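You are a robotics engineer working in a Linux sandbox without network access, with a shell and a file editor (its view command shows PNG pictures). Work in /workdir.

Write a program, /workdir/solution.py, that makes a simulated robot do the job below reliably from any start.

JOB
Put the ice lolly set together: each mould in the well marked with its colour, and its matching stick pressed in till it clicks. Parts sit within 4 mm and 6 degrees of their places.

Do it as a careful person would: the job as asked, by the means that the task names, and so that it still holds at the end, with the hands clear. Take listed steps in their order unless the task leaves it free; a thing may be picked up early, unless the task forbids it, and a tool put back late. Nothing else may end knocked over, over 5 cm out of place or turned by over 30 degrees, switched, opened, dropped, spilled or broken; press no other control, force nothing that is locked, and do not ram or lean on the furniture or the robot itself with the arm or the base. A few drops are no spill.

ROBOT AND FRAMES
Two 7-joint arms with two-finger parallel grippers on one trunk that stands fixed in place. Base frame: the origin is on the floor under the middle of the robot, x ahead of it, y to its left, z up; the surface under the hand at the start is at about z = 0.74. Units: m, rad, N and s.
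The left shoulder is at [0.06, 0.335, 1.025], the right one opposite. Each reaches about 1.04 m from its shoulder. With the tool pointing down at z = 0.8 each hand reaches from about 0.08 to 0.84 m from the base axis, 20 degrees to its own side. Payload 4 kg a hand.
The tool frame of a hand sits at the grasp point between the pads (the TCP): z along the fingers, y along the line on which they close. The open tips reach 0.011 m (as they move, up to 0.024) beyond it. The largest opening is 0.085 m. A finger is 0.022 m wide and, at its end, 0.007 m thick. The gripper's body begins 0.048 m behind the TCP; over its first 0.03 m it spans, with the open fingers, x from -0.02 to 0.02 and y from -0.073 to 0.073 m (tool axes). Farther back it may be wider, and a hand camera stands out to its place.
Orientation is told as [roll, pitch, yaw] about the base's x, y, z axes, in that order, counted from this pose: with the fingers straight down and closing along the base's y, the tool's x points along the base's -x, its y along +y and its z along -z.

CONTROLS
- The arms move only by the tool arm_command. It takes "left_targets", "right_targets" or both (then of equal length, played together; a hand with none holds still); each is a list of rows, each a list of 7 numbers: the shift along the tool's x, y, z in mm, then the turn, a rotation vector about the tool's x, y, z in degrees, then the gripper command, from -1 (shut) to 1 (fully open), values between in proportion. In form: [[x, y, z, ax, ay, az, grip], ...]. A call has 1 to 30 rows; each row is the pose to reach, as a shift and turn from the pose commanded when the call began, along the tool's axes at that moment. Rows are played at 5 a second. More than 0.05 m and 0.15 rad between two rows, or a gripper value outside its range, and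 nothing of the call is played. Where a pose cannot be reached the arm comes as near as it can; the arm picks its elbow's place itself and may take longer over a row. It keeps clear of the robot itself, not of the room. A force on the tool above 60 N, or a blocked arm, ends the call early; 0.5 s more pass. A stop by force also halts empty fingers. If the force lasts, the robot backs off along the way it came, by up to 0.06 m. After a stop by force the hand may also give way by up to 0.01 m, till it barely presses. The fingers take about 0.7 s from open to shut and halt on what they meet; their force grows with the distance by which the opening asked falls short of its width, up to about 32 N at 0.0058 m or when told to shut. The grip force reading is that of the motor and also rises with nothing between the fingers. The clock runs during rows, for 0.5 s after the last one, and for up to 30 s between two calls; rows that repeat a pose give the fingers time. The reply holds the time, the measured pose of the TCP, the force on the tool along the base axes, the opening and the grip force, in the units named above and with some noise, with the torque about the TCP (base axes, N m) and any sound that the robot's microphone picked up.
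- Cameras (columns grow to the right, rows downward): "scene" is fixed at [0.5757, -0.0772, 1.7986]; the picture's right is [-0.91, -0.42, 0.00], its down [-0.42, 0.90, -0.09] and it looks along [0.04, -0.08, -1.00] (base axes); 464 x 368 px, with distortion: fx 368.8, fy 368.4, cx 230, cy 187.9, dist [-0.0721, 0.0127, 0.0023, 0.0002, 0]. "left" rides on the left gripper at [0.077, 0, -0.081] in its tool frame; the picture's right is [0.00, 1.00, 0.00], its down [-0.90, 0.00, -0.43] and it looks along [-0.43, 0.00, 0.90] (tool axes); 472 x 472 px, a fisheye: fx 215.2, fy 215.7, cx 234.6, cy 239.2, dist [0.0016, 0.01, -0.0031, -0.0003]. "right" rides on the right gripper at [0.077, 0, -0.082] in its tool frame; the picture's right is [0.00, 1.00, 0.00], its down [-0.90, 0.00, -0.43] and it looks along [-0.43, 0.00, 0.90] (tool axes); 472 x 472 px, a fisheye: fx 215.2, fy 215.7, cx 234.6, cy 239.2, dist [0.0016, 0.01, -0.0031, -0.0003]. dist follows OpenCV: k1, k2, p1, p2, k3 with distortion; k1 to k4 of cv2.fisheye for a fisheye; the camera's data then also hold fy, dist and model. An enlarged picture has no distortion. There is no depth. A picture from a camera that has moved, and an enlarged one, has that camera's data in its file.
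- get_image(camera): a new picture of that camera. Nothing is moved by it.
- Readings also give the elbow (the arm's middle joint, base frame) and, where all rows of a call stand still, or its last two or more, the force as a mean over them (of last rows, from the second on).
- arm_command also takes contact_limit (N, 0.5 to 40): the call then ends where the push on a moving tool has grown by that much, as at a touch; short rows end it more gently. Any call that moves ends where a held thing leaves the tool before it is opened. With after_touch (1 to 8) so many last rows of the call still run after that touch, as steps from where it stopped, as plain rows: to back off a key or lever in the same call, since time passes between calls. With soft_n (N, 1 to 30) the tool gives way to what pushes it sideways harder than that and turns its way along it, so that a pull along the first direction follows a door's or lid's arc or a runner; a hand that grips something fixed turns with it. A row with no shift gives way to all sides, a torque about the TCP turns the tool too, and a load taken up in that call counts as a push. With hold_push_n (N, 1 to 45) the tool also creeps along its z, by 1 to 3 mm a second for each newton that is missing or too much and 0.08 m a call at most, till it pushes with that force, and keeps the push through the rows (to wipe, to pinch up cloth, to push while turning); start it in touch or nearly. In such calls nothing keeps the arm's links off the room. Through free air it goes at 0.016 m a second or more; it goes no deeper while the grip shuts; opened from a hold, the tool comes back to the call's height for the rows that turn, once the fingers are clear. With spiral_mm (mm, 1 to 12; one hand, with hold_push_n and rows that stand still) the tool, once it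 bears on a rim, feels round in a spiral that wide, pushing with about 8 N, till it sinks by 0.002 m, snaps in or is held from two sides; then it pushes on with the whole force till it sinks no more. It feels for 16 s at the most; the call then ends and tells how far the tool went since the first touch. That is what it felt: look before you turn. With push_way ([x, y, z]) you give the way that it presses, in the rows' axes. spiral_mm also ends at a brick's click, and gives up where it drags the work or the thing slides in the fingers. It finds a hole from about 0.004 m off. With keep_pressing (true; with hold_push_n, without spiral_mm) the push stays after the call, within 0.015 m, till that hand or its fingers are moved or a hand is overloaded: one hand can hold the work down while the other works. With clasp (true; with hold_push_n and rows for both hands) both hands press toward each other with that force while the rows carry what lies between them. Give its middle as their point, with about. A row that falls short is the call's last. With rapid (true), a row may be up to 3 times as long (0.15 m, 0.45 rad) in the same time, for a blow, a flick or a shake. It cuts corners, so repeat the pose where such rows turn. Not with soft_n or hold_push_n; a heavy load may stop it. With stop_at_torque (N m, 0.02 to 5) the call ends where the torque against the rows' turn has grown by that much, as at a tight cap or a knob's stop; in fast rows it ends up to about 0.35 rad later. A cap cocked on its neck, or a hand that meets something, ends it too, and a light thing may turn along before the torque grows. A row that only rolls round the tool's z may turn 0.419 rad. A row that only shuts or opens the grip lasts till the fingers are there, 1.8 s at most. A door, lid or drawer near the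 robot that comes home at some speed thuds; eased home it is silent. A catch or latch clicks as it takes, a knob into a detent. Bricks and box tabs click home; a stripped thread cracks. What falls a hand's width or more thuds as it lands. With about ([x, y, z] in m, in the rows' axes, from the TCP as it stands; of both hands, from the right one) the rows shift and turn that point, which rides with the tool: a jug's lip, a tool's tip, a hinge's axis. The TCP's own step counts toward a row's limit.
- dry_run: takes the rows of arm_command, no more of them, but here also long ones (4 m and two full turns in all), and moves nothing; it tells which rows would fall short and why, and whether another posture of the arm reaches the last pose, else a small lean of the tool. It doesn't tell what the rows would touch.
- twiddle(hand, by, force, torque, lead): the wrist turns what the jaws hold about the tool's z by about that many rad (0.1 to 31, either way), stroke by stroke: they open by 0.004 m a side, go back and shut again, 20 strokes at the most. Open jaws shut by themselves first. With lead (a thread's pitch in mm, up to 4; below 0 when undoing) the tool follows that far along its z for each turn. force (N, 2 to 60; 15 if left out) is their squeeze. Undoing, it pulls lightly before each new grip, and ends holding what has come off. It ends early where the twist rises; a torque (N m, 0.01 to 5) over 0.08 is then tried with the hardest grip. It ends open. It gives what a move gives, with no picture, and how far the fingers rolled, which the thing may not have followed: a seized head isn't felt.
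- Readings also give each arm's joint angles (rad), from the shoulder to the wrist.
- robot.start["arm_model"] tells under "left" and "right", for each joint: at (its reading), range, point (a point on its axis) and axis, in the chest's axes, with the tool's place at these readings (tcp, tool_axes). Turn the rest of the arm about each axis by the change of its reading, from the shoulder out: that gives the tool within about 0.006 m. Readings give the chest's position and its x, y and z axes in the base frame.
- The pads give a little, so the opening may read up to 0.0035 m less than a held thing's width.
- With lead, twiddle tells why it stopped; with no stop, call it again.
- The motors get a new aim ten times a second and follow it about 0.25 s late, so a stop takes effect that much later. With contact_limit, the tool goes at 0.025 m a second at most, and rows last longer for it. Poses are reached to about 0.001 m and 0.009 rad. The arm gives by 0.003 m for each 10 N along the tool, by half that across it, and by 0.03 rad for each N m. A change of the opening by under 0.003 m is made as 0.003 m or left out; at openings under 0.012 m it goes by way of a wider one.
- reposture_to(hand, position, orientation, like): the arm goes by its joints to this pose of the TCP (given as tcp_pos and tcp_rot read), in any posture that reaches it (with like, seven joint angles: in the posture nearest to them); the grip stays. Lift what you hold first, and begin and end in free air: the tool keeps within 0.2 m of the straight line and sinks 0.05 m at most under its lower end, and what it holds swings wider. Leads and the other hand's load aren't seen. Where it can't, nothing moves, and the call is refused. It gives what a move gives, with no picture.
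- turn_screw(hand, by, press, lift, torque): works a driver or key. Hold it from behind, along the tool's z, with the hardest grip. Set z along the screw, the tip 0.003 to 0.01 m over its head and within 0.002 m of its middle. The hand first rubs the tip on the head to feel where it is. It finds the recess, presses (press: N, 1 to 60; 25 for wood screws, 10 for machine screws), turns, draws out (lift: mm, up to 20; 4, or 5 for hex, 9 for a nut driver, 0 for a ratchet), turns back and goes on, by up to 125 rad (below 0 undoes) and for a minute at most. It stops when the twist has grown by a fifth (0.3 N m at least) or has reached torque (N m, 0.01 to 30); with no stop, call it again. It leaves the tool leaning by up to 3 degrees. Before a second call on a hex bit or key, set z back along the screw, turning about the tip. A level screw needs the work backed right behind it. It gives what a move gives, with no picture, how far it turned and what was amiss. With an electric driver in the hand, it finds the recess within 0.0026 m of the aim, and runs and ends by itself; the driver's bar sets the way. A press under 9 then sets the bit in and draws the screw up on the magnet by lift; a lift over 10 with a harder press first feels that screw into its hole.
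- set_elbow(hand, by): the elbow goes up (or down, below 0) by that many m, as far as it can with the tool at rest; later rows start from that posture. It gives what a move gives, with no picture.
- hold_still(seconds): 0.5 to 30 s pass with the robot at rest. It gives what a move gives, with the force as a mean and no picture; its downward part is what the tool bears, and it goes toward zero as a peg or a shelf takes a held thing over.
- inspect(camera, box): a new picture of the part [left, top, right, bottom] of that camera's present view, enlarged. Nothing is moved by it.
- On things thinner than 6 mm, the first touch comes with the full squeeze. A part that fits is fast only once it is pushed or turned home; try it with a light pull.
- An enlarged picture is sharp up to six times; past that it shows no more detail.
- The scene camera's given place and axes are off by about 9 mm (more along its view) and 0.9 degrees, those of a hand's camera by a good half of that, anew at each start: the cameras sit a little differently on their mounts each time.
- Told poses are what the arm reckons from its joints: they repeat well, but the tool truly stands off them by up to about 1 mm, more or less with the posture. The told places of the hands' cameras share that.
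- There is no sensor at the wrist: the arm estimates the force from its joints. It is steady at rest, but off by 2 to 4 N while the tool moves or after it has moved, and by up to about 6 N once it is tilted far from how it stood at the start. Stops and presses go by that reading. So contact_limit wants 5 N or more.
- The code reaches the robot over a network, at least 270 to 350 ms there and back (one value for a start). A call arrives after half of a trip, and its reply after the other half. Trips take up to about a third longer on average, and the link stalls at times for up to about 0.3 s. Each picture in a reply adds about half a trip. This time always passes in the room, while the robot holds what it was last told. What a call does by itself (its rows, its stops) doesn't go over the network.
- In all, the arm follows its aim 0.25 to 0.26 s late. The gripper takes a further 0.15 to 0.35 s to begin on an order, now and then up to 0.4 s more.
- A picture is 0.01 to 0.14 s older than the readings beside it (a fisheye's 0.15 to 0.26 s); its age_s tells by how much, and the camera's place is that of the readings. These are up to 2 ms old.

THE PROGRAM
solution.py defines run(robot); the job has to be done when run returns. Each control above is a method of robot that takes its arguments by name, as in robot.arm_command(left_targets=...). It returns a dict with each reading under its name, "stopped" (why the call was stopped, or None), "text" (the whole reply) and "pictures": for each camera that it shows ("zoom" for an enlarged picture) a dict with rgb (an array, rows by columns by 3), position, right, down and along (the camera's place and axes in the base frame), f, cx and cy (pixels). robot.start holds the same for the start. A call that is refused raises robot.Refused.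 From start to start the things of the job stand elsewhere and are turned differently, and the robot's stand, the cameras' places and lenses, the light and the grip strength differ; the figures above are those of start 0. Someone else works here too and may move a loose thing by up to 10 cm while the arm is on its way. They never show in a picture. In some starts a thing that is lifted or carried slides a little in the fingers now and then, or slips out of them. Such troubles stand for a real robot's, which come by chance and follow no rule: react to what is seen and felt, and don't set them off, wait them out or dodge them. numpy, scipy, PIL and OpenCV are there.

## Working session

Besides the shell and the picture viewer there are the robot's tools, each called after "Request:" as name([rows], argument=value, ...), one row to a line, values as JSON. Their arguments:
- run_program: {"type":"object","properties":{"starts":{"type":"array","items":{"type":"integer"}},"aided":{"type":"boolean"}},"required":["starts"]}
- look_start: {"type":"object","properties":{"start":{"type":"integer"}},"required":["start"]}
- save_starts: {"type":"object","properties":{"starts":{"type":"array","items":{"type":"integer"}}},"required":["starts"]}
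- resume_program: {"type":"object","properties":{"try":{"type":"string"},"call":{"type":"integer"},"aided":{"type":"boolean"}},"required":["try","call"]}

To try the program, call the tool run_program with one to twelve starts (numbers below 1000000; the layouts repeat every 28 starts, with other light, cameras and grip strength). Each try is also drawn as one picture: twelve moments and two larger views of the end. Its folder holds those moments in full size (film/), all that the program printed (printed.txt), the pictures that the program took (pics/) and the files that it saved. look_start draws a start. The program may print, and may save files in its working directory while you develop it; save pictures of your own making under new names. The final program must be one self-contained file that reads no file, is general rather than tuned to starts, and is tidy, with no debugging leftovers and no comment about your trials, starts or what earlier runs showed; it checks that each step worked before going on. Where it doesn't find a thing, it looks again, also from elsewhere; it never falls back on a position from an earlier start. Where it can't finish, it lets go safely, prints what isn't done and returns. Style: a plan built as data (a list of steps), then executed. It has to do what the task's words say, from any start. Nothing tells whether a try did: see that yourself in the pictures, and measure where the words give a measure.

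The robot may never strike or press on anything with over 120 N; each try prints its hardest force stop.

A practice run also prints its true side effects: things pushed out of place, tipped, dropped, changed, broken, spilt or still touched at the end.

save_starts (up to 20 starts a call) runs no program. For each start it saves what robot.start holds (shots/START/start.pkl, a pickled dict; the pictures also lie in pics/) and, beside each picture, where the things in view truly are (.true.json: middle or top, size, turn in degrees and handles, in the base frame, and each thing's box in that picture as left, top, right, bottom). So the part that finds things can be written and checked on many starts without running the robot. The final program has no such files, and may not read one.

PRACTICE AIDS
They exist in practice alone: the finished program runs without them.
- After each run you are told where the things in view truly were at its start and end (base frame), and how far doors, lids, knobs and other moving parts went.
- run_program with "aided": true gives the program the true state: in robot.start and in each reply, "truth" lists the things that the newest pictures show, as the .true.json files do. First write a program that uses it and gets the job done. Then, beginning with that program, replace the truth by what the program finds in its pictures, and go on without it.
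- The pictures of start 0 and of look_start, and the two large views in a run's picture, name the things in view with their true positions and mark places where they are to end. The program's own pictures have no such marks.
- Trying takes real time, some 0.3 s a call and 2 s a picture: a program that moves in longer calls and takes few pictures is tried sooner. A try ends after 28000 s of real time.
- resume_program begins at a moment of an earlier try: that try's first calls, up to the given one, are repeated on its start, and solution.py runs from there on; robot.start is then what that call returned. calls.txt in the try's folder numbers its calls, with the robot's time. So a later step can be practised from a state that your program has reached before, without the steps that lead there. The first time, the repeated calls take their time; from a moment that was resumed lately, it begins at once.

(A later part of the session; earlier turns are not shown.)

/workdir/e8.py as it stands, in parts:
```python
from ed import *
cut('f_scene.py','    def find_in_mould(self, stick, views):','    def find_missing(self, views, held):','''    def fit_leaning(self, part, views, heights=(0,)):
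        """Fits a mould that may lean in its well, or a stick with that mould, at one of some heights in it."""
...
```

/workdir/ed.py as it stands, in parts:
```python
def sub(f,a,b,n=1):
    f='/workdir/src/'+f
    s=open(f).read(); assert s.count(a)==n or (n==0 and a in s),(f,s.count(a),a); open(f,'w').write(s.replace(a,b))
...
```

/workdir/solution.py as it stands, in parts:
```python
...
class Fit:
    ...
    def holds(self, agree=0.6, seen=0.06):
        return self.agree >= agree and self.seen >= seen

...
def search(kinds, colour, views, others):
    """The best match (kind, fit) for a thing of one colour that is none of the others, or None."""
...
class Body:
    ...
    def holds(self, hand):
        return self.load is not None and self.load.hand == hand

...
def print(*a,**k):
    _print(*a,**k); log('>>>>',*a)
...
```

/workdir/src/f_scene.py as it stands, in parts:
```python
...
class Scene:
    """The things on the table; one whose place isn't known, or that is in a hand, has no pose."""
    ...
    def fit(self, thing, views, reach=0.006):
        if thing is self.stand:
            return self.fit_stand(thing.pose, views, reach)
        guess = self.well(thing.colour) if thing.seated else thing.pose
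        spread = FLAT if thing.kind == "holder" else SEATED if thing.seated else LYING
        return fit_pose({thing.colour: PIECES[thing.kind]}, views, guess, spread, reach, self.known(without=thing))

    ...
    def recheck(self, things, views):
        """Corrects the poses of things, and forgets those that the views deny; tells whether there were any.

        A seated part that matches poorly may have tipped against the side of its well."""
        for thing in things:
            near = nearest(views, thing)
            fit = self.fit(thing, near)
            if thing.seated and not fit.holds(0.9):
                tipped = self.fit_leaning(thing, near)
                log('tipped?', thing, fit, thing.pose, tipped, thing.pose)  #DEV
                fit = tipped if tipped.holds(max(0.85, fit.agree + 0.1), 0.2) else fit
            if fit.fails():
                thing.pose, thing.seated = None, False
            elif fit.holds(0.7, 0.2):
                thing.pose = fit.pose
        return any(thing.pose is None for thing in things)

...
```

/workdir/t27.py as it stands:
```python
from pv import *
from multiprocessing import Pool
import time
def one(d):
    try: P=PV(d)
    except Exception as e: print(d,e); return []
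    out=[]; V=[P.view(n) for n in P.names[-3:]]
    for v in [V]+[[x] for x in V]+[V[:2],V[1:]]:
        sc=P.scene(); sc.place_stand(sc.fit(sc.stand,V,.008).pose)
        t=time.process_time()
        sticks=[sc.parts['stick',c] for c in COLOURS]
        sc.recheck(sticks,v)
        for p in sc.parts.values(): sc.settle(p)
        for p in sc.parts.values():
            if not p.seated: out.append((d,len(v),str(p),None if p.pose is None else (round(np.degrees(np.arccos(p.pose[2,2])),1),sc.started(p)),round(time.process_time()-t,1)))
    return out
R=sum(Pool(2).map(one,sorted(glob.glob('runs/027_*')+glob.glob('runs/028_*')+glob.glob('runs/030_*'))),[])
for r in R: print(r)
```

```bash
cd /workdir && ls runs | tail -4; cat runs/034_start425262/log.txt | cut -c1-200 | head -150; cat runs/034_start425262/calls.txt | head -8
```

```text
030_start827422
031_start425262
032_start425262
034_start425262
[1] STEP ('inspect',)
[13] stand seen 3.60 agree 0.70 bare 0.19 d [-0.1  0.1  0.5] r [-0.   0.1 -0. ] 3
[13] tipped? blue stick seen 0.41 agree 0.60 bare 0.00 d [ 4.3  6.4 -0.1] r [-0.1  0.   0.1] seen 0.53 agree 0.97 bare 0.00 d [4.6 6.9 0.5] r [-8.2  5.2 -0.2]
[13] tipped? yellow stick seen 0.41 agree 0.89 bare 0.00 d [ 0.4 -0.1 -0.2] r [ 0.1 -0.   0.3] seen 0.49 agree 0.91 bare 0.00 d [ 0.2 -0.1  0.2] r [0.6 0.1 0.3]
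[13] tipped? orange stick seen 0.38 agree 0.32 bare 0.61 d [ 1.4 -4.4 -0.1] r [-0.  -0.   0.1] seen 0.47 agree 0.41 bare 0.47 d [ 0.2 -4.9 -6.6] r [8.5 4.2 0.1]
[13] tipped? red stick seen 0.32 agree 0.27 bare 0.62 d [ 0.1 -3.5 -0.1] r [-0.  -0.  -0.2] seen 0.43 agree 0.43 bare 0.38 d [ 0.5 -3.  -9.1] r [11.9  5.2 -8.2]
[13] in mould orange stick seen 0.49 agree 0.39 bare 0.48 d [ 0.2 -4.9 -6.6] r [ 8.7  4.4 -0. ]
[13] in mould red stick seen 0.43 agree 0.43 bare 0.38 d [ 0.5 -3.  -9.1] r [11.9  5.2 -8.2]
[13] tipped? orange mould seen 0.34 agree 0.86 bare 0.00 d [-0.9 -0.1 -0.5] r [ 0.   0.1 -0.4] seen 0.35 agree 0.87 bare 0.00 d [-0.8 -0.1 -0.8] r [ 0.8  1.4 -0.5]
[13] tipped? red mould seen 0.29 agree 0.87 bare 0.00 d [-1.6 -0.1 -0.5] r [ 0.  -0.   0.1] seen 0.31 agree 0.88 bare 0.00 d [-1.6  0.4 -1. ] r [-2.   0.3  0.1]
[22] stand seen 0.00 agree 0.00 bare 0.00 d [0. 0. 0.] r [0. 0. 0.] 3
[22] tipped? purple stick seen 0.00 agree 0.00 bare 0.00 d [0. 0. 0.] r [0. 0. 0.] seen 0.00 agree 0.00 bare 0.00 d [0. 0. 0.] r [0. 0. 0.]
[22] tipped? green stick seen 0.00 agree 0.00 bare 0.00 d [0. 0. 0.] r [0. 0. 0.] seen 0.00 agree 0.00 bare 0.00 d [0. 0. 0.] r [0. 0. 0.]
[22] tipped? yellow stick seen 0.00 agree 0.00 bare 0.00 d [0. 0. 0.] r [0. 0. 0.] seen 0.00 agree 0.00 bare 0.00 d [0. 0. 0.] r [0. 0. 0.]
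[22] tipped? orange mould seen 0.00 agree 0.00 bare 0.00 d [0. 0. 0.] r [0. 0. 0.] seen 0.00 agree 0.00 bare 0.00 d [0. 0. 0.] r [0. 0. 0.]
[22] tipped? red mould seen 0.00 agree 0.00 bare 0.00 d [0. 0. 0.] r [0. 0. 0.] seen 0.00 agree 0.00 bare 0.00 d [0. 0. 0.] r [0. 0. 0.]
[36] stand seen 0.00 agree 0.00 bare 0.00 d [0. 0. 0.] r [0. 0. 0.] 2
[36] tipped? purple stick seen 0.00 agree 0.00 bare 0.00 d [0. 0. 0.] r [0. 0. 0.] seen 0.00 agree 0.00 bare 0.00 d [0. 0. 0.] r [0. 0. 0.]
[36] tipped? green stick seen 0.00 agree 0.00 bare 0.00 d [0. 0. 0.] r [0. 0. 0.] seen 0.00 agree 0.00 bare 0.00 d [0. 0. 0.] r [0. 0. 0.]
[36] tipped? yellow stick seen 0.00 agree 0.00 bare 0.00 d [0. 0. 0.] r [0. 0. 0.] seen 0.00 agree 0.00 bare 0.00 d [0. 0. 0.] r [0. 0. 0.]
[36] tipped? orange mould seen 0.00 agree 0.00 bare 0.00 d [0. 0. 0.] r [0. 0. 0.] seen 0.00 agree 0.00 bare 0.00 d [0. 0. 0.] r [0. 0. 0.]
[36] tipped? red mould seen 0.03 agree 1.00 bare 0.00 d [0.2 0.  0. ] r [ 0. -0. -0.] seen 0.03 agree 1.00 bare 0.00 d [-2.8  5.8 -0.7] r [-6.4 -5.7  0. ]
[89] stand seen 2.60 agree 0.95 bare 0.00 d [-0.1 -0.1 -0.2] r [0. 0. 0.] 4
[89] in mould red stick seen 0.48 agree 0.60 bare 0.32 d [ 0.  -2.8 -8.7] r [ 5.4  1.1 -0.9]
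[95] glide left True 23 [-0.99  0.3  -1.23 -0.02  0.3   0.13 -0.41]
[108] stand seen 0.00 agree 0.00 bare 0.00 d [0. 0. 0.] r [0. 0. 0.] 1
[108] tipped? purple stick seen 0.00 agree 0.00 bare 0.00 d [0. 0. 0.] r [0. 0. 0.] seen 0.00 agree 0.00 bare 0.00 d [0. 0. 0.] r [0. 0. 0.]
[108] tipped? green stick seen 0.00 agree 0.00 bare 0.00 d [0. 0. 0.] r [0. 0. 0.] seen 0.00 agree 0.00 bare 0.00 d [0. 0. 0.] r [0. 0. 0.]
[108] tipped? yellow stick seen 0.00 agree 0.00 bare 0.00 d [0. 0. 0.] r [0. 0. 0.] seen 0.00 agree 0.00 bare 0.00 d [0. 0. 0.] r [0. 0. 0.]
[108] tipped? orange mould seen 0.00 agree 0.00 bare 0.00 d [0. 0. 0.] r [0. 0. 0.] seen 0.00 agree 0.00 bare 0.00 d [0. 0. 0.] r [0. 0. 0.]
[108] tipped? red mould seen 0.00 agree 0.00 bare 0.00 d [0. 0. 0.] r [0. 0. 0.] seen 0.00 agree 0.00 bare 0.00 d [0. 0. 0.] r [0. 0. 0.]
[119] stand seen 0.00 agree 0.00 bare 0.00 d [0. 0. 0.] r [0. 0. 0.] 2
[119] tipped? purple stick seen 0.00 agree 0.00 bare 0.00 d [0. 0. 0.] r [0. 0. 0.] seen 0.00 agree 0.00 bare 0.00 d [0. 0. 0.] r [0. 0. 0.]
[119] tipped? green stick seen 0.00 agree 0.00 bare 0.00 d [0. 0. 0.] r [0. 0. 0.] seen 0.00 agree 0.00 bare 0.00 d [0. 0. 0.] r [0. 0. 0.]
[119] tipped? yellow stick seen 0.00 agree 0.00 bare 0.00 d [0. 0. 0.] r [0. 0. 0.] seen 0.00 agree 0.00 bare 0.00 d [0. 0. 0.] r [0. 0. 0.]
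[119] in mould red stick seen 0.05 agree 1.00 bare 0.00 d [2.5 2.4 5.9] r [-3.5  6.2 -0.4]
[119] tipped? orange mould seen 0.00 agree 0.00 bare 0.00 d [0. 0. 0.] r [0. 0. 0.] seen 0.00 agree 0.00 bare 0.00 d [0. 0. 0.] r [0. 0. 0.]
[119] tipped? red mould seen 0.05 agree 1.00 bare 0.00 d [-0.5 -0.1 -0.2] r [ 0.   0.  -0.1] seen 0.06 agree 1.00 bare 0.00 d [-4.4 -1.  -1.5] r [ 3.7 -3.3  0.5]
[175] stand seen 3.48 agree 0.92 bare 0.02 d [-0.3 -0.1  0.1] r [0.  0.1 0.1] 4
[175] in mould red stick seen 0.57 agree 0.56 bare 0.29 d [  0.   -1.4 -12.1] r [-0.7  2.9  2.3]
[175] tipped? orange mould seen 0.35 agree 0.85 bare 0.00 d [-0.8  0.  -0.2] r [-0.1  0.  -0.5] seen 0.35 agree 0.86 bare 0.00 d [-0.6  0.4 -0.5] r [-1.9  0.6 -0.2]
[179] glide right True 73 [-0.96 -0.1  -1.22 -0.03  0.25 -0.06 -0.29]
[236] stand seen 2.59 agree 0.94 bare 0.01 d [ 0.1  0.1 -0. ] r [ 0. -0. -0.] 4
[236] in mould red stick seen 0.47 agree 0.52 bare 0.33 d [ 0.  -3.1 -8.3] r [ 5.3  1.5 -0.7]
[242] glide left True 23 [-0.98  0.31 -1.22 -0.02  0.3   0.13 -0.42]
[255] stand seen 0.00 agree 0.00 bare 0.00 d [0. 0. 0.] r [0. 0. 0.] 1
[255] tipped? purple stick seen 0.00 agree 0.00 bare 0.00 d [0. 0. 0.] r [0. 0. 0.] seen 0.00 agree 0.00 bare 0.00 d [0. 0. 0.] r [0. 0. 0.]
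[255] tipped? green stick seen 0.00 agree 0.00 bare 0.00 d [0. 0. 0.] r [0. 0. 0.] seen 0.00 agree 0.00 bare 0.00 d [0. 0. 0.] r [0. 0. 0.]
[255] tipped? yellow stick seen 0.00 agree 0.00 bare 0.00 d [0. 0. 0.] r [0. 0. 0.] seen 0.00 agree 0.00 bare 0.00 d [0. 0. 0.] r [0. 0. 0.]
[255] tipped? orange mould seen 0.00 agree 0.00 bare 0.00 d [0. 0. 0.] r [0. 0. 0.] seen 0.00 agree 0.00 bare 0.00 d [0. 0. 0.] r [0. 0. 0.]
[255] tipped? red mould seen 0.00 agree 0.00 bare 0.00 d [0. 0. 0.] r [0. 0. 0.] seen 0.00 agree 0.00 bare 0.00 d [0. 0. 0.] r [0. 0. 0.]
[257] glide left True 36 [ 0.17 -0.55  0.9   0.01 -0.64 -0.5   0.58]
[308] stand seen 2.59 agree 0.95 bare 0.01 d [-0.1 -0.1 -0.2] r [ 0. -0.  0.] 4
[308] in mould red stick seen 0.47 agree 0.55 bare 0.31 d [ 0.  -3.2 -7.8] r [5.5 1.5 0.3]
[317] glide left True 13 [-0.9   0.2  -1.14 -0.03  0.25 -0.04 -0.36]
[325] stand seen 0.00 agree 0.00 bare 0.00 d [0. 0. 0.] r [0. 0. 0.] 1
[325] tipped? purple stick seen 0.00 agree 0.00 bare 0.00 d [0. 0. 0.] r [0. 0. 0.] seen 0.00 agree 0.00 bare 0.00 d [0. 0. 0.] r [0. 0. 0.]
[325] tipped? green stick seen 0.13 agree 0.87 bare 0.00 d [ 2.3  1.4 -0. ] r [-0.   0.  -0.4] seen 0.20 agree 0.86 bare 0.00 d [-1.3  7.5  0.2] r [-8.4 -5.9 -1.4]
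[325] tipped? yellow stick seen 0.00 agree 0.00 bare 0.00 d [0. 0. 0.] r [0. 0. 0.] seen 0.00 agree 0.00 bare 0.00 d [0. 0. 0.] r [0. 0. 0.]
[325] tipped? orange mould seen 0.00 agree 0.00 bare 0.00 d [0. 0. 0.] r [0. 0. 0.] seen 0.00 agree 0.00 bare 0.00 d [0. 0. 0.] r [0. 0. 0.]
[325] tipped? red mould seen 0.00 agree 0.00 bare 0.00 d [0. 0. 0.] r [0. 0. 0.] seen 0.00 agree 0.00 bare 0.00 d [0. 0. 0.] r [0. 0. 0.]
[336] stand seen 0.00 agree 0.00 bare 0.00 d [0. 0. 0.] r [0. 0. 0.] 3
[336] tipped? purple stick seen 0.00 agree 0.00 bare 0.00 d [0. 0. 0.] r [0. 0. 0.] seen 0.00 agree 0.00 bare 0.00 d [0. 0. 0.] r [0. 0. 0.]
[336] tipped? green stick seen 0.00 agree 0.00 bare 0.00 d [0. 0. 0.] r [0. 0. 0.] seen 0.00 agree 0.00 bare 0.00 d [0. 0. 0.] r [0. 0. 0.]
[336] tipped? yellow stick seen 0.00 agree 0.00 bare 0.00 d [0. 0. 0.] r [0. 0. 0.] seen 0.00 agree 0.00 bare 0.00 d [0. 0. 0.] r [0. 0. 0.]
[336] tipped? orange mould seen 0.00 agree 0.00 bare 0.00 d [0. 0. 0.] r [0. 0. 0.] seen 0.00 agree 0.00 bare 0.00 d [0. 0. 0.] r [0. 0. 0.]
[336] tipped? red mould seen 0.00 agree 0.00 bare 0.00 d [0. 0. 0.] r [0. 0. 0.] seen 0.00 agree 0.00 bare 0.00 d [0. 0. 0.] r [0. 0. 0.]
[392] stand seen 3.51 agree 0.90 bare 0.02 d [ 0.  -0.  -0.1] r [-0.  0. -0.] 4
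[392] in mould red stick seen 0.55 agree 0.58 bare 0.27 d [  0.   -1.4 -12.9] r [-1.   2.1  2.5]
[392] tipped? orange mould seen 0.35 agree 0.87 bare 0.00 d [-0.9 -0.2 -0. ] r [-0.   0.  -0.2] seen 0.36 agree 0.87 bare 0.00 d [-0.5  0.1 -0.5] r [-1.4  0.7  0.1]
[392] STEP ('seat', 'stick', 'blue')
[392] MOVE blue stick False right 12/-42 seat [ 0.727 -0.058] 0.5008 2758.1000
[398] measure blue stick seen 0.13 agree 0.92 bare 0.00 d [ 0.2 -0.2  0.5] r [-0.2 -0.4 -0.3]
[400] measure blue stick seen 0.13 agree 0.92 bare 0.00 d [-0.6  0.4  0.4] r [-0.2  0.1 -0. ]
[403] grip 0.0119 0.0120 [0.0011 0.0031] None
[407] lower 0.2 [-1.0, 0.1, 0.6] False True
[411] measure blue stick seen 0.15 agree 1.00 bare 0.00 d [ 1.4 -0.1  0.2] r [ 0.  -0.1  0.1]
[411] STEP ('seat', 'stick', 'orange')
[411] MOVE orange stick False right 28/-50 seat [ 0.69  -0.113] 0.7202 2793.4000
[418] measure orange stick seen 0.30 agree 0.97 bare 0.00 d [-0.9  0.7 -0.3] r [0.9 0.1 0.2]
[420] measure orange stick seen 0.30 agree 0.97 bare 0.00 d [0.1 0.1 0.1] r [ 0.2 -0.1  0.1]
[423] grip 0.0280 0.0280 [0.0006 0.0056] None
[425] in hand orange stick seen 0.30 agree 0.88 bare 0.00 d [ 0.1 -0.4 -0. ] r [0.  0.1 0.2]
[425] MOVE orange stick True right 28/-50 seat [ 0.69  -0.113] 0.7202 2821.6000
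[425] travel 1 9 [0.81411892 0.89411951 1.01196128 0.97195966]
[427] >>>> seat stick orange: the orange stick slipped out of the fingers
[441] stand seen 0.84 agree 0.89 bare 0.03 d [-1.  -1.2 -0.1] r [-0.   0.  -0.9] 3
[441] tipped? purple stick seen 0.00 agree 0.00 bare 0.00 d [0. 0. 0.] r [0. 0. 0.] seen 0.00 agree 0.00 bare 0.00 d [0. 0. 0.] r [0. 0. 0.]
[441] tipped? blue stick seen 0.00 agree 0.00 bare 0.00 d [0. 0. 0.] r [0. 0. 0.] seen 0.01 agree 0.50 bare 0.00 d [ 4.4  6.1 -0.9] r [-9.8  6.8  0.2]
[441] tipped? yellow stick seen 0.00 agree 0.00 bare 0.00 d [0. 0. 0.] r [0. 0. 0.] seen 0.00 agree 0.00 bare 0.00 d [0. 0. 0.] r [0. 0. 0.]
[441] in mould orange stick seen 0.02 agree 1.00 bare 0.00 d [ 4.8  8.3 27. ] r [-11.    9.2   0.4]
[441] in mould red stick seen 0.28 agree 0.61 bare 0.23 d [  3.6  -4.8 -10.9] r [ 2.3  4.5 -3.3]
[441] tipped? orange mould seen 0.02 agree 1.00 bare 0.00 d [0.5 0.2 0. ] r [ 0.  -0.  -0.1] seen 0.03 agree 1.00 bare 0.00 d [-0.8 -1.2 -0.3] r [ 8.9 -3.8 -0.8]
[500] stand seen 3.39 agree 0.92 bare 0.00 d [1.3 0.7 0.6] r [ 0.  -0.   0.8] 4
[500] tipped? purple stick seen 0.35 agree 0.78 bare 0.03 d [ 0.8 -0.1 -0.1] r [-0.1 -0.   0.1] seen 0.50 agree 0.79 bare 0.02 d [ 0.9  0.  -0.1] r [-0.2  0.   1. ]
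[500] in mould red stick seen 0.52 agree 0.54 bare 0.34 d [-0.2 -2.6 -8.8] r [ 5.2  1.3 -0.6]
[506] glide left True 23 [-0.96  0.3  -1.21 -0.02  0.3   0.14 -0.41]
[519] stand seen 0.00 agree 0.00 bare 0.00 d [0. 0. 0.] r [0. 0. 0.] 1
[519] tipped? purple stick seen 0.00 agree 0.00 bare 0.00 d [0. 0. 0.] r [0. 0. 0.] seen 0.00 agree 0.00 bare 0.00 d [0. 0. 0.] r [0. 0. 0.]
[519] tipped? blue stick seen 0.00 agree 0.00 bare 0.00 d [0. 0. 0.] r [0. 0. 0.] seen 0.00 agree 0.00 bare 0.00 d [0. 0. 0.] r [0. 0. 0.]
[519] tipped? green stick seen 0.00 agree 0.00 bare 0.00 d [0. 0. 0.] r [0. 0. 0.] seen 0.00 agree 0.00 bare 0.00 d [0. 0. 0.] r [0. 0. 0.]
[519] tipped? yellow stick seen 0.00 agree 0.00 bare 0.00 d [0. 0. 0.] r [0. 0. 0.] seen 0.00 agree 0.00 bare 0.00 d [0. 0. 0.] r [0. 0. 0.]
[519] tipped? orange mould seen 0.00 agree 0.00 bare 0.00 d [0. 0. 0.] r [0. 0. 0.] seen 0.00 agree 0.00 bare 0.00 d [0. 0. 0.] r [0. 0. 0.]
[519] tipped? red mould seen 0.00 agree 0.00 bare 0.00 d [0. 0. 0.] r [0. 0. 0.] seen 0.00 agree 0.00 bare 0.00 d [0. 0. 0.] r [0. 0. 0.]
[530] stand seen 0.00 agree 0.00 bare 0.00 d [0. 0. 0.] r [0. 0. 0.] 2
[530] tipped? purple stick seen 0.00 agree 0.00 bare 0.00 d [0. 0. 0.] r [0. 0. 0.] seen 0.00 agree 0.00 bare 0.00 d [0. 0. 0.] r [0. 0. 0.]
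[530] tipped? blue stick seen 0.00 agree 0.00 bare 0.00 d [0. 0. 0.] r [0. 0. 0.] seen 0.00 agree 0.00 bare 0.00 d [0. 0. 0.] r [0. 0. 0.]
[530] tipped? green stick seen 0.00 agree 0.00 bare 0.00 d [0. 0. 0.] r [0. 0. 0.] seen 0.00 agree 0.00 bare 0.00 d [0. 0. 0.] r [0. 0. 0.]
[530] tipped? yellow stick seen 0.00 agree 0.00 bare 0.00 d [0. 0. 0.] r [0. 0. 0.] seen 0.00 agree 0.00 bare 0.00 d [0. 0. 0.] r [0. 0. 0.]
[530] in mould red stick seen 0.05 agree 1.00 bare 0.00 d [2.8 2.9 6. ] r [-4.1  6.2 -0.3]
[530] tipped? orange mould seen 0.00 agree 0.00 bare 0.00 d [0. 0. 0.] r [0. 0. 0.] seen 0.00 agree 0.00 bare 0.00 d [0. 0. 0.] r [0. 0. 0.]
[530] tipped? red mould seen 0.05 agree 0.91 bare 0.00 d [-0.4  0.1 -0.2] r [ 0.  0. -0.] seen 0.06 agree 1.00 bare 0.00 d [-1.8 -0.3 -1.3] r [1.5 0.9 1.1]
[586] stand seen 3.64 agree 0.94 bare 0.01 d [0.1 0.1 0. ] r [0.  0.  0.1] 4
[586] in mould red stick seen 0.60 agree 0.59 bare 0.28 d [ -0.2  -1.  -11.6] r [-0.6  2.1  2.6]
[586] MOVE orange stick False right 28/-58 seat [ 0.691 -0.113] 1.2565 3299.5000
[589] glide right True 34 [-1.24  0.1  -1.79 -0.04  0.7   0.85 -0.45]
[596] measure orange stick seen 0.31 agree 0.96 bare 0.00 d [-0.6  0.9  0.6] r [-0.3  0.4 -0.2]
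[598] measure orange stick seen 0.30 agree 0.92 bare 0.00 d [-0.2 -0.1  0.2] r [-0.1  0.1  0. ]
[601] grip 0.0280 0.0280 [0.0006 0.004 ] None
[603] in hand orange stick seen 0.31 agree 0.87 bare 0.00 d [ 0.5 -0.2  0.1] r [ 0.2 -0.4 -0.3]
[603] MOVE orange stick True right 28/-58 seat [ 0.691 -0.113] 1.2565 3336.5000
[603] travel 1 9 [0.81826478 1.01825942 0.96992793 0.96992793]
[606] glide right True 38 [ 0.42 -0.3   0.8   0.01 -1.32  0.44  1.01]
[612] in hand orange stick seen 0.31 agree 0.88 bare 0.00 d [ 0.3  1.  -0.6] r [ 1.5 -1.1  0. ]
[613] measure stand seen 1.16 agree 0.98 bare 0.00 d [-0.7  0.2  0.2] r [-0. -0.  0.]
[614] measure orange mould seen 0.13 agree 0.97 bare 0.00 d [-0.6  0.1 -0.2] r [-0.  -0.  -0.1]
[616] in hand orange stick seen 0.30 agree 0.91 bare 0.00 d [ 0.4  0.8 -0. ] r [ 1.  -0.7  0.1]
[617] measure orange mould seen 0.14 agree 1.00 bare 0.00 d [0.2 0.1 0. ] r [0. 0. 0.]
[621] lower -0.3 [-2.7, -0.4, 1.7] False True
[625] measure orange stick seen 0.15 agree 1.00 bare 0.00 d [-1.1  0.7 -0.2] r [-0.  -0.1  0.1]
[625] STEP ('seat', 'stick', 'red')
[625] >>>> seat stick red: the red stick is nowhere to be seen
[625] STEP ('inspect',)
[640] stand seen 3.70 agree 0.93 bare 0.00 d [ 0.6  0.2 -0.3] r [ 0.   0.  -0.1] 3
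[640] in mould red stick seen 0.50 agree 0.47 bare 0.35 d [-0.8 -0.8 -8.5] r [ 0.2  1.  -3.8]
[640] tipped? red mould seen 0.34 agree 0.88 bare 0.00 d [-1.4 -0.4 -0.6] r [-0.  -0.  -0.3] seen 0.34 agree 0.86 bare 0.00 d [-1.7 -0.1 -1.1] r [-1.2 -0.9 -0.6]
[699] stand seen 2.90 agree 0.95 bare 0.00 d [ 0.  -0.1  0.1] r [-0. -0.  0.] 4
[699] in mould red stick seen 0.49 agree 0.54 bare 0.32 d [-0.1 -3.  -8.6] r [ 5.   1.3 -0.5]
[699] STEP ('seat', 'stick', 'red')
[699] >>>> seat stick red: the red stick is nowhere to be seen
[699] STEP ('inspect',)
[708] stand seen 3.93 agree 0.94 bare 0.00 d [-0.3  0.2  0. ] r [ 0.   0.1 -0.1] 3
[708] in mould red stick seen 0.52 agree 0.43 bare 0.35 d [ -1.4  -1.4 -10.5] r [ 0.3 -0.4 -2.4]
[708] tipped? red mould seen 0.34 agree 0.85 bare 0.00 d [-1.1 -0.3 -0.4] r [ 0.  -0.  -0.1] seen 0.33 agree 0.88 bare 0.00 d [-1.1 -0.2 -0.9] r [-0.5  0.2  0.1]
[712] >>>> ['red stick']
1 6.1 s arm_command
2 12.0 s arm_command
3 17.9 s arm_command
4 20.0 s arm_command
5 21.6 s reposture_to
6 23.3 s reposture_to
7 24.8 s arm_command
8 26.7 s arm_command
```

View /workdir/runs/034_start425262/film.png

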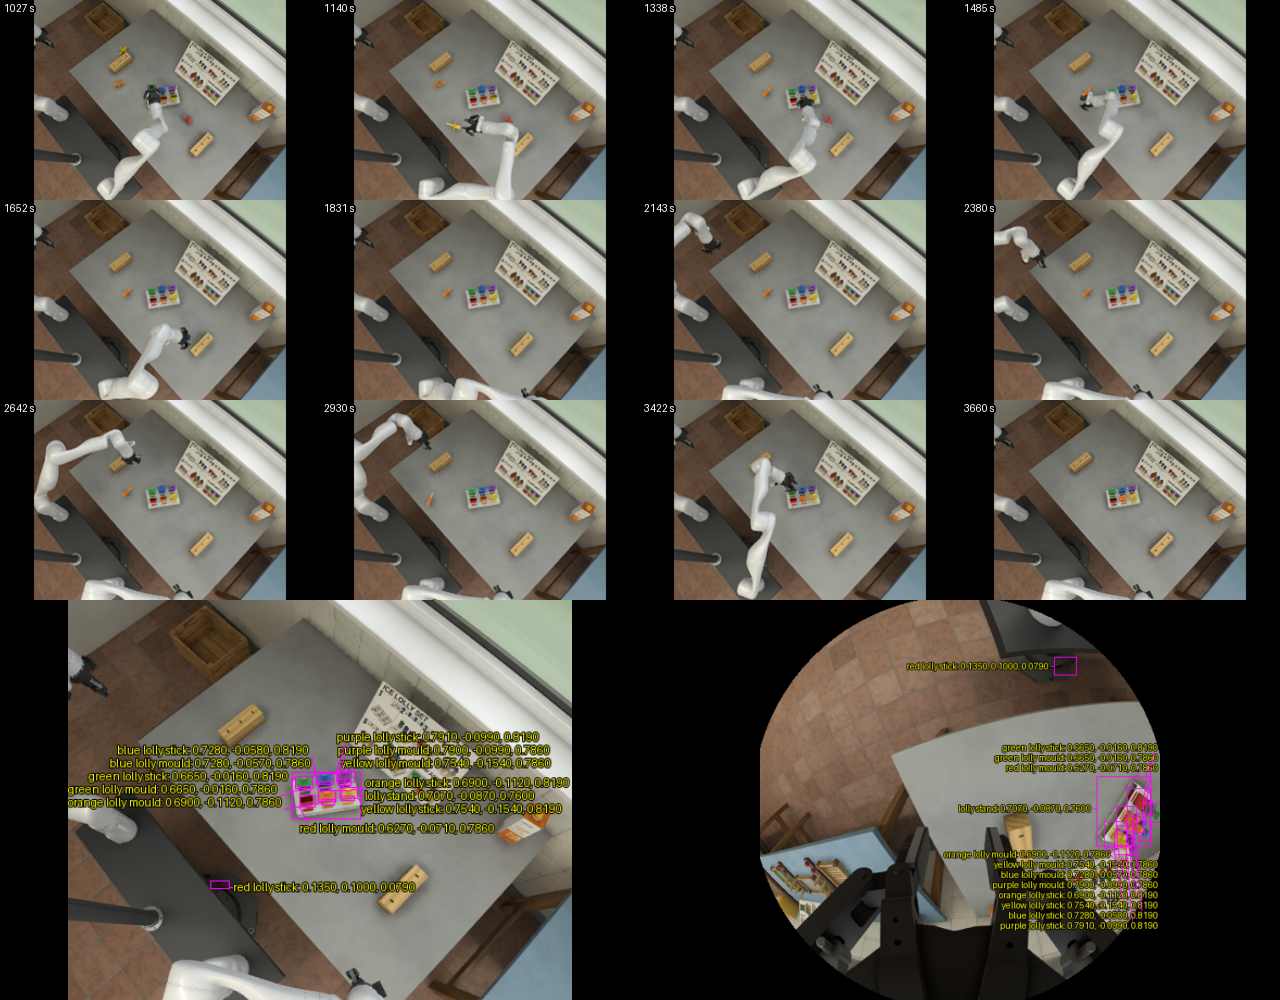

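```bash
cd /workdir && python3 - <<'EOF'
from ed import *
sub('f_scene.py','if thing.seated and not fit.holds(0.9):','if thing.seated and fit.seen > 0.1 and fit.agree < 0.9:')
EOF
python3 t27.py; ./build.sh; cp solution.py final_035.py; rm -rf src_035; cp -r src src_035
grep -n "log(\|DEV\|traceback\|open(" solution.py; awk 'length>120' solution.py | wc -l
python3 - <<'EOF'
import ast,re,collections
s=open('/workdir/solution.py').read(); t=ast.parse(s)
names=set()
for n in ast.walk(t):
    if isinstance(n,(ast.FunctionDef,ast.ClassDef)): names.add(n.name)
for n in t.body:
    if isinstance(n,ast.Assign):
        for x in ast.walk(n.targets[0]):
            if isinstance(x,ast.Name): names.add(x.id)
print('unused',[n for n in names if len(re.findall(r'\b%s\b'%n,s))<2])
EOF
diff final_027.py solution.py
python3 - <<'EOF'
import glob,random,re
used={int(re.search(r'start(\d+)',d).group(1)) for d in glob.glob('/workdir/runs/*')}|{int(d.split('/')[-1]) for d in glob.glob('/workdir/shots/*')}
random.seed(35); L=list(range(28)); random.shuffle(L); L+=random.sample(range(28),8)
out=[]
for l in L:
    while True:
        s=28*random.randrange(1000,35000)+l
        if s not in used: break
    out.append(s)
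print(out[:12]);print(out[12:24]);print(out[24:])
EOF
```

```text
('runs/030_start425262', 3, 'blue stick', (np.float64(9.6), np.True_), 0.5)
('runs/030_start425262', 1, 'blue stick', None, 0.1)
('runs/030_start425262', 2, 'blue stick', (np.float64(9.4), np.True_), 0.3)
('runs/030_start425262', 2, 'blue stick', (np.float64(9.5), np.True_), 0.4)
2203 solution.py
0
unused ['run', '__str__']
1127a1128,1137
>     def fit_leaning(self, part, views, heights=(0,)):
>         """Fits a mould that may lean in its well, or a stick with that mould, at one of some heights in it."""
>         mould, well = self.parts["mould", part.colour], self.well(part.colour)
>         others, fits = [thing for thing in self.known() if thing not in (part, mould)], []
>         for height, lean in itertools.product(heights, (0 * X, X, -X, Y, -Y)):
>             pieces = [piece - height * Z for piece in PIECES["mould"]] + ([] if part is mould else PIECES["stick"])
>             guess = well @ frame(-SEAT_HEIGHT * Z, turn(0.2 * lean)) @ frame((SEAT_HEIGHT + height) * Z)
>             fits.append(fit_pose({part.colour: pieces}, views, guess, LEANING, 0.008, others))
>         return max(fits, key=lambda fit: fit.agree)
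> 
1129c1139
<         """Looks for a stick in its mould, and for the two in their well, where they may lean."""
---
>         """Looks for a stick in its mould, and for the two in their well."""
1131,1141c1141,1145
<         others, views = self.known(without=mould), nearest(views, Thing("stick", pose=well))
<         if not any(view.paint_at(view.project(well[:3, 3])) == PAINT[stick.colour] for view in views):
<             return
<         fits = []
<         for height, lean in itertools.product((0, 0.008, 0.016, 0.028), (0 * X, X, -X, Y, -Y)):
<             pieces = PIECES["stick"] + [piece - height * Z for piece in PIECES["mould"]]
<             guess = well @ frame(-SEAT_HEIGHT * Z, turn(0.2 * lean)) @ frame((SEAT_HEIGHT + height) * Z)
<             fits.append(fit_pose({stick.colour: pieces}, views, guess, LEANING, 0.008, others))
<         best = max(fits, key=lambda fit: fit.agree)
<         if best.holds(0.75, 0.3):
<             stick.pose, mould.pose, mould.seated = best.pose, well, True
---
>         views = nearest(views, Thing("stick", pose=well))
>         if any(view.paint_at(view.project(well[:3, 3])) == PAINT[stick.colour] for view in views):
>             fit = self.fit_leaning(stick, views, heights=(0, 0.008, 0.016, 0.028))
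>             if fit.holds(0.75, 0.3):
>                 stick.pose, mould.pose, mould.seated = fit.pose, well, True
1144c1148,1150
<         """Corrects the poses of things, and forgets those that the views deny; tells whether there were any."""
---
>         """Corrects the poses of things, and forgets those that the views deny; tells whether there were any.
> 
>         A seated part that matches poorly may have tipped against the side of its well."""
1146c1152,1156
<             fit = self.fit(thing, nearest(views, thing))
---
>             near = nearest(views, thing)
>             fit = self.fit(thing, near)
>             if thing.seated and fit.seen > 0.1 and fit.agree < 0.9:
>                 tipped = self.fit_leaning(thing, near)
>                 fit = tipped if tipped.holds(max(0.85, fit.agree + 0.1), 0.2) else fit
[316178, 653330, 329210, 163075, 905983, 690851, 180425, 567392, 323083, 169315, 266580, 836315]
[936780, 620625, 752718, 741682, 93396, 513605, 865124, 951733, 110553, 238221, 645874, 898319]
[207568, 162732, 720478, 773321, 391114, 839405, 738319, 41889, 504616, 430283, 480451, 345606]
```

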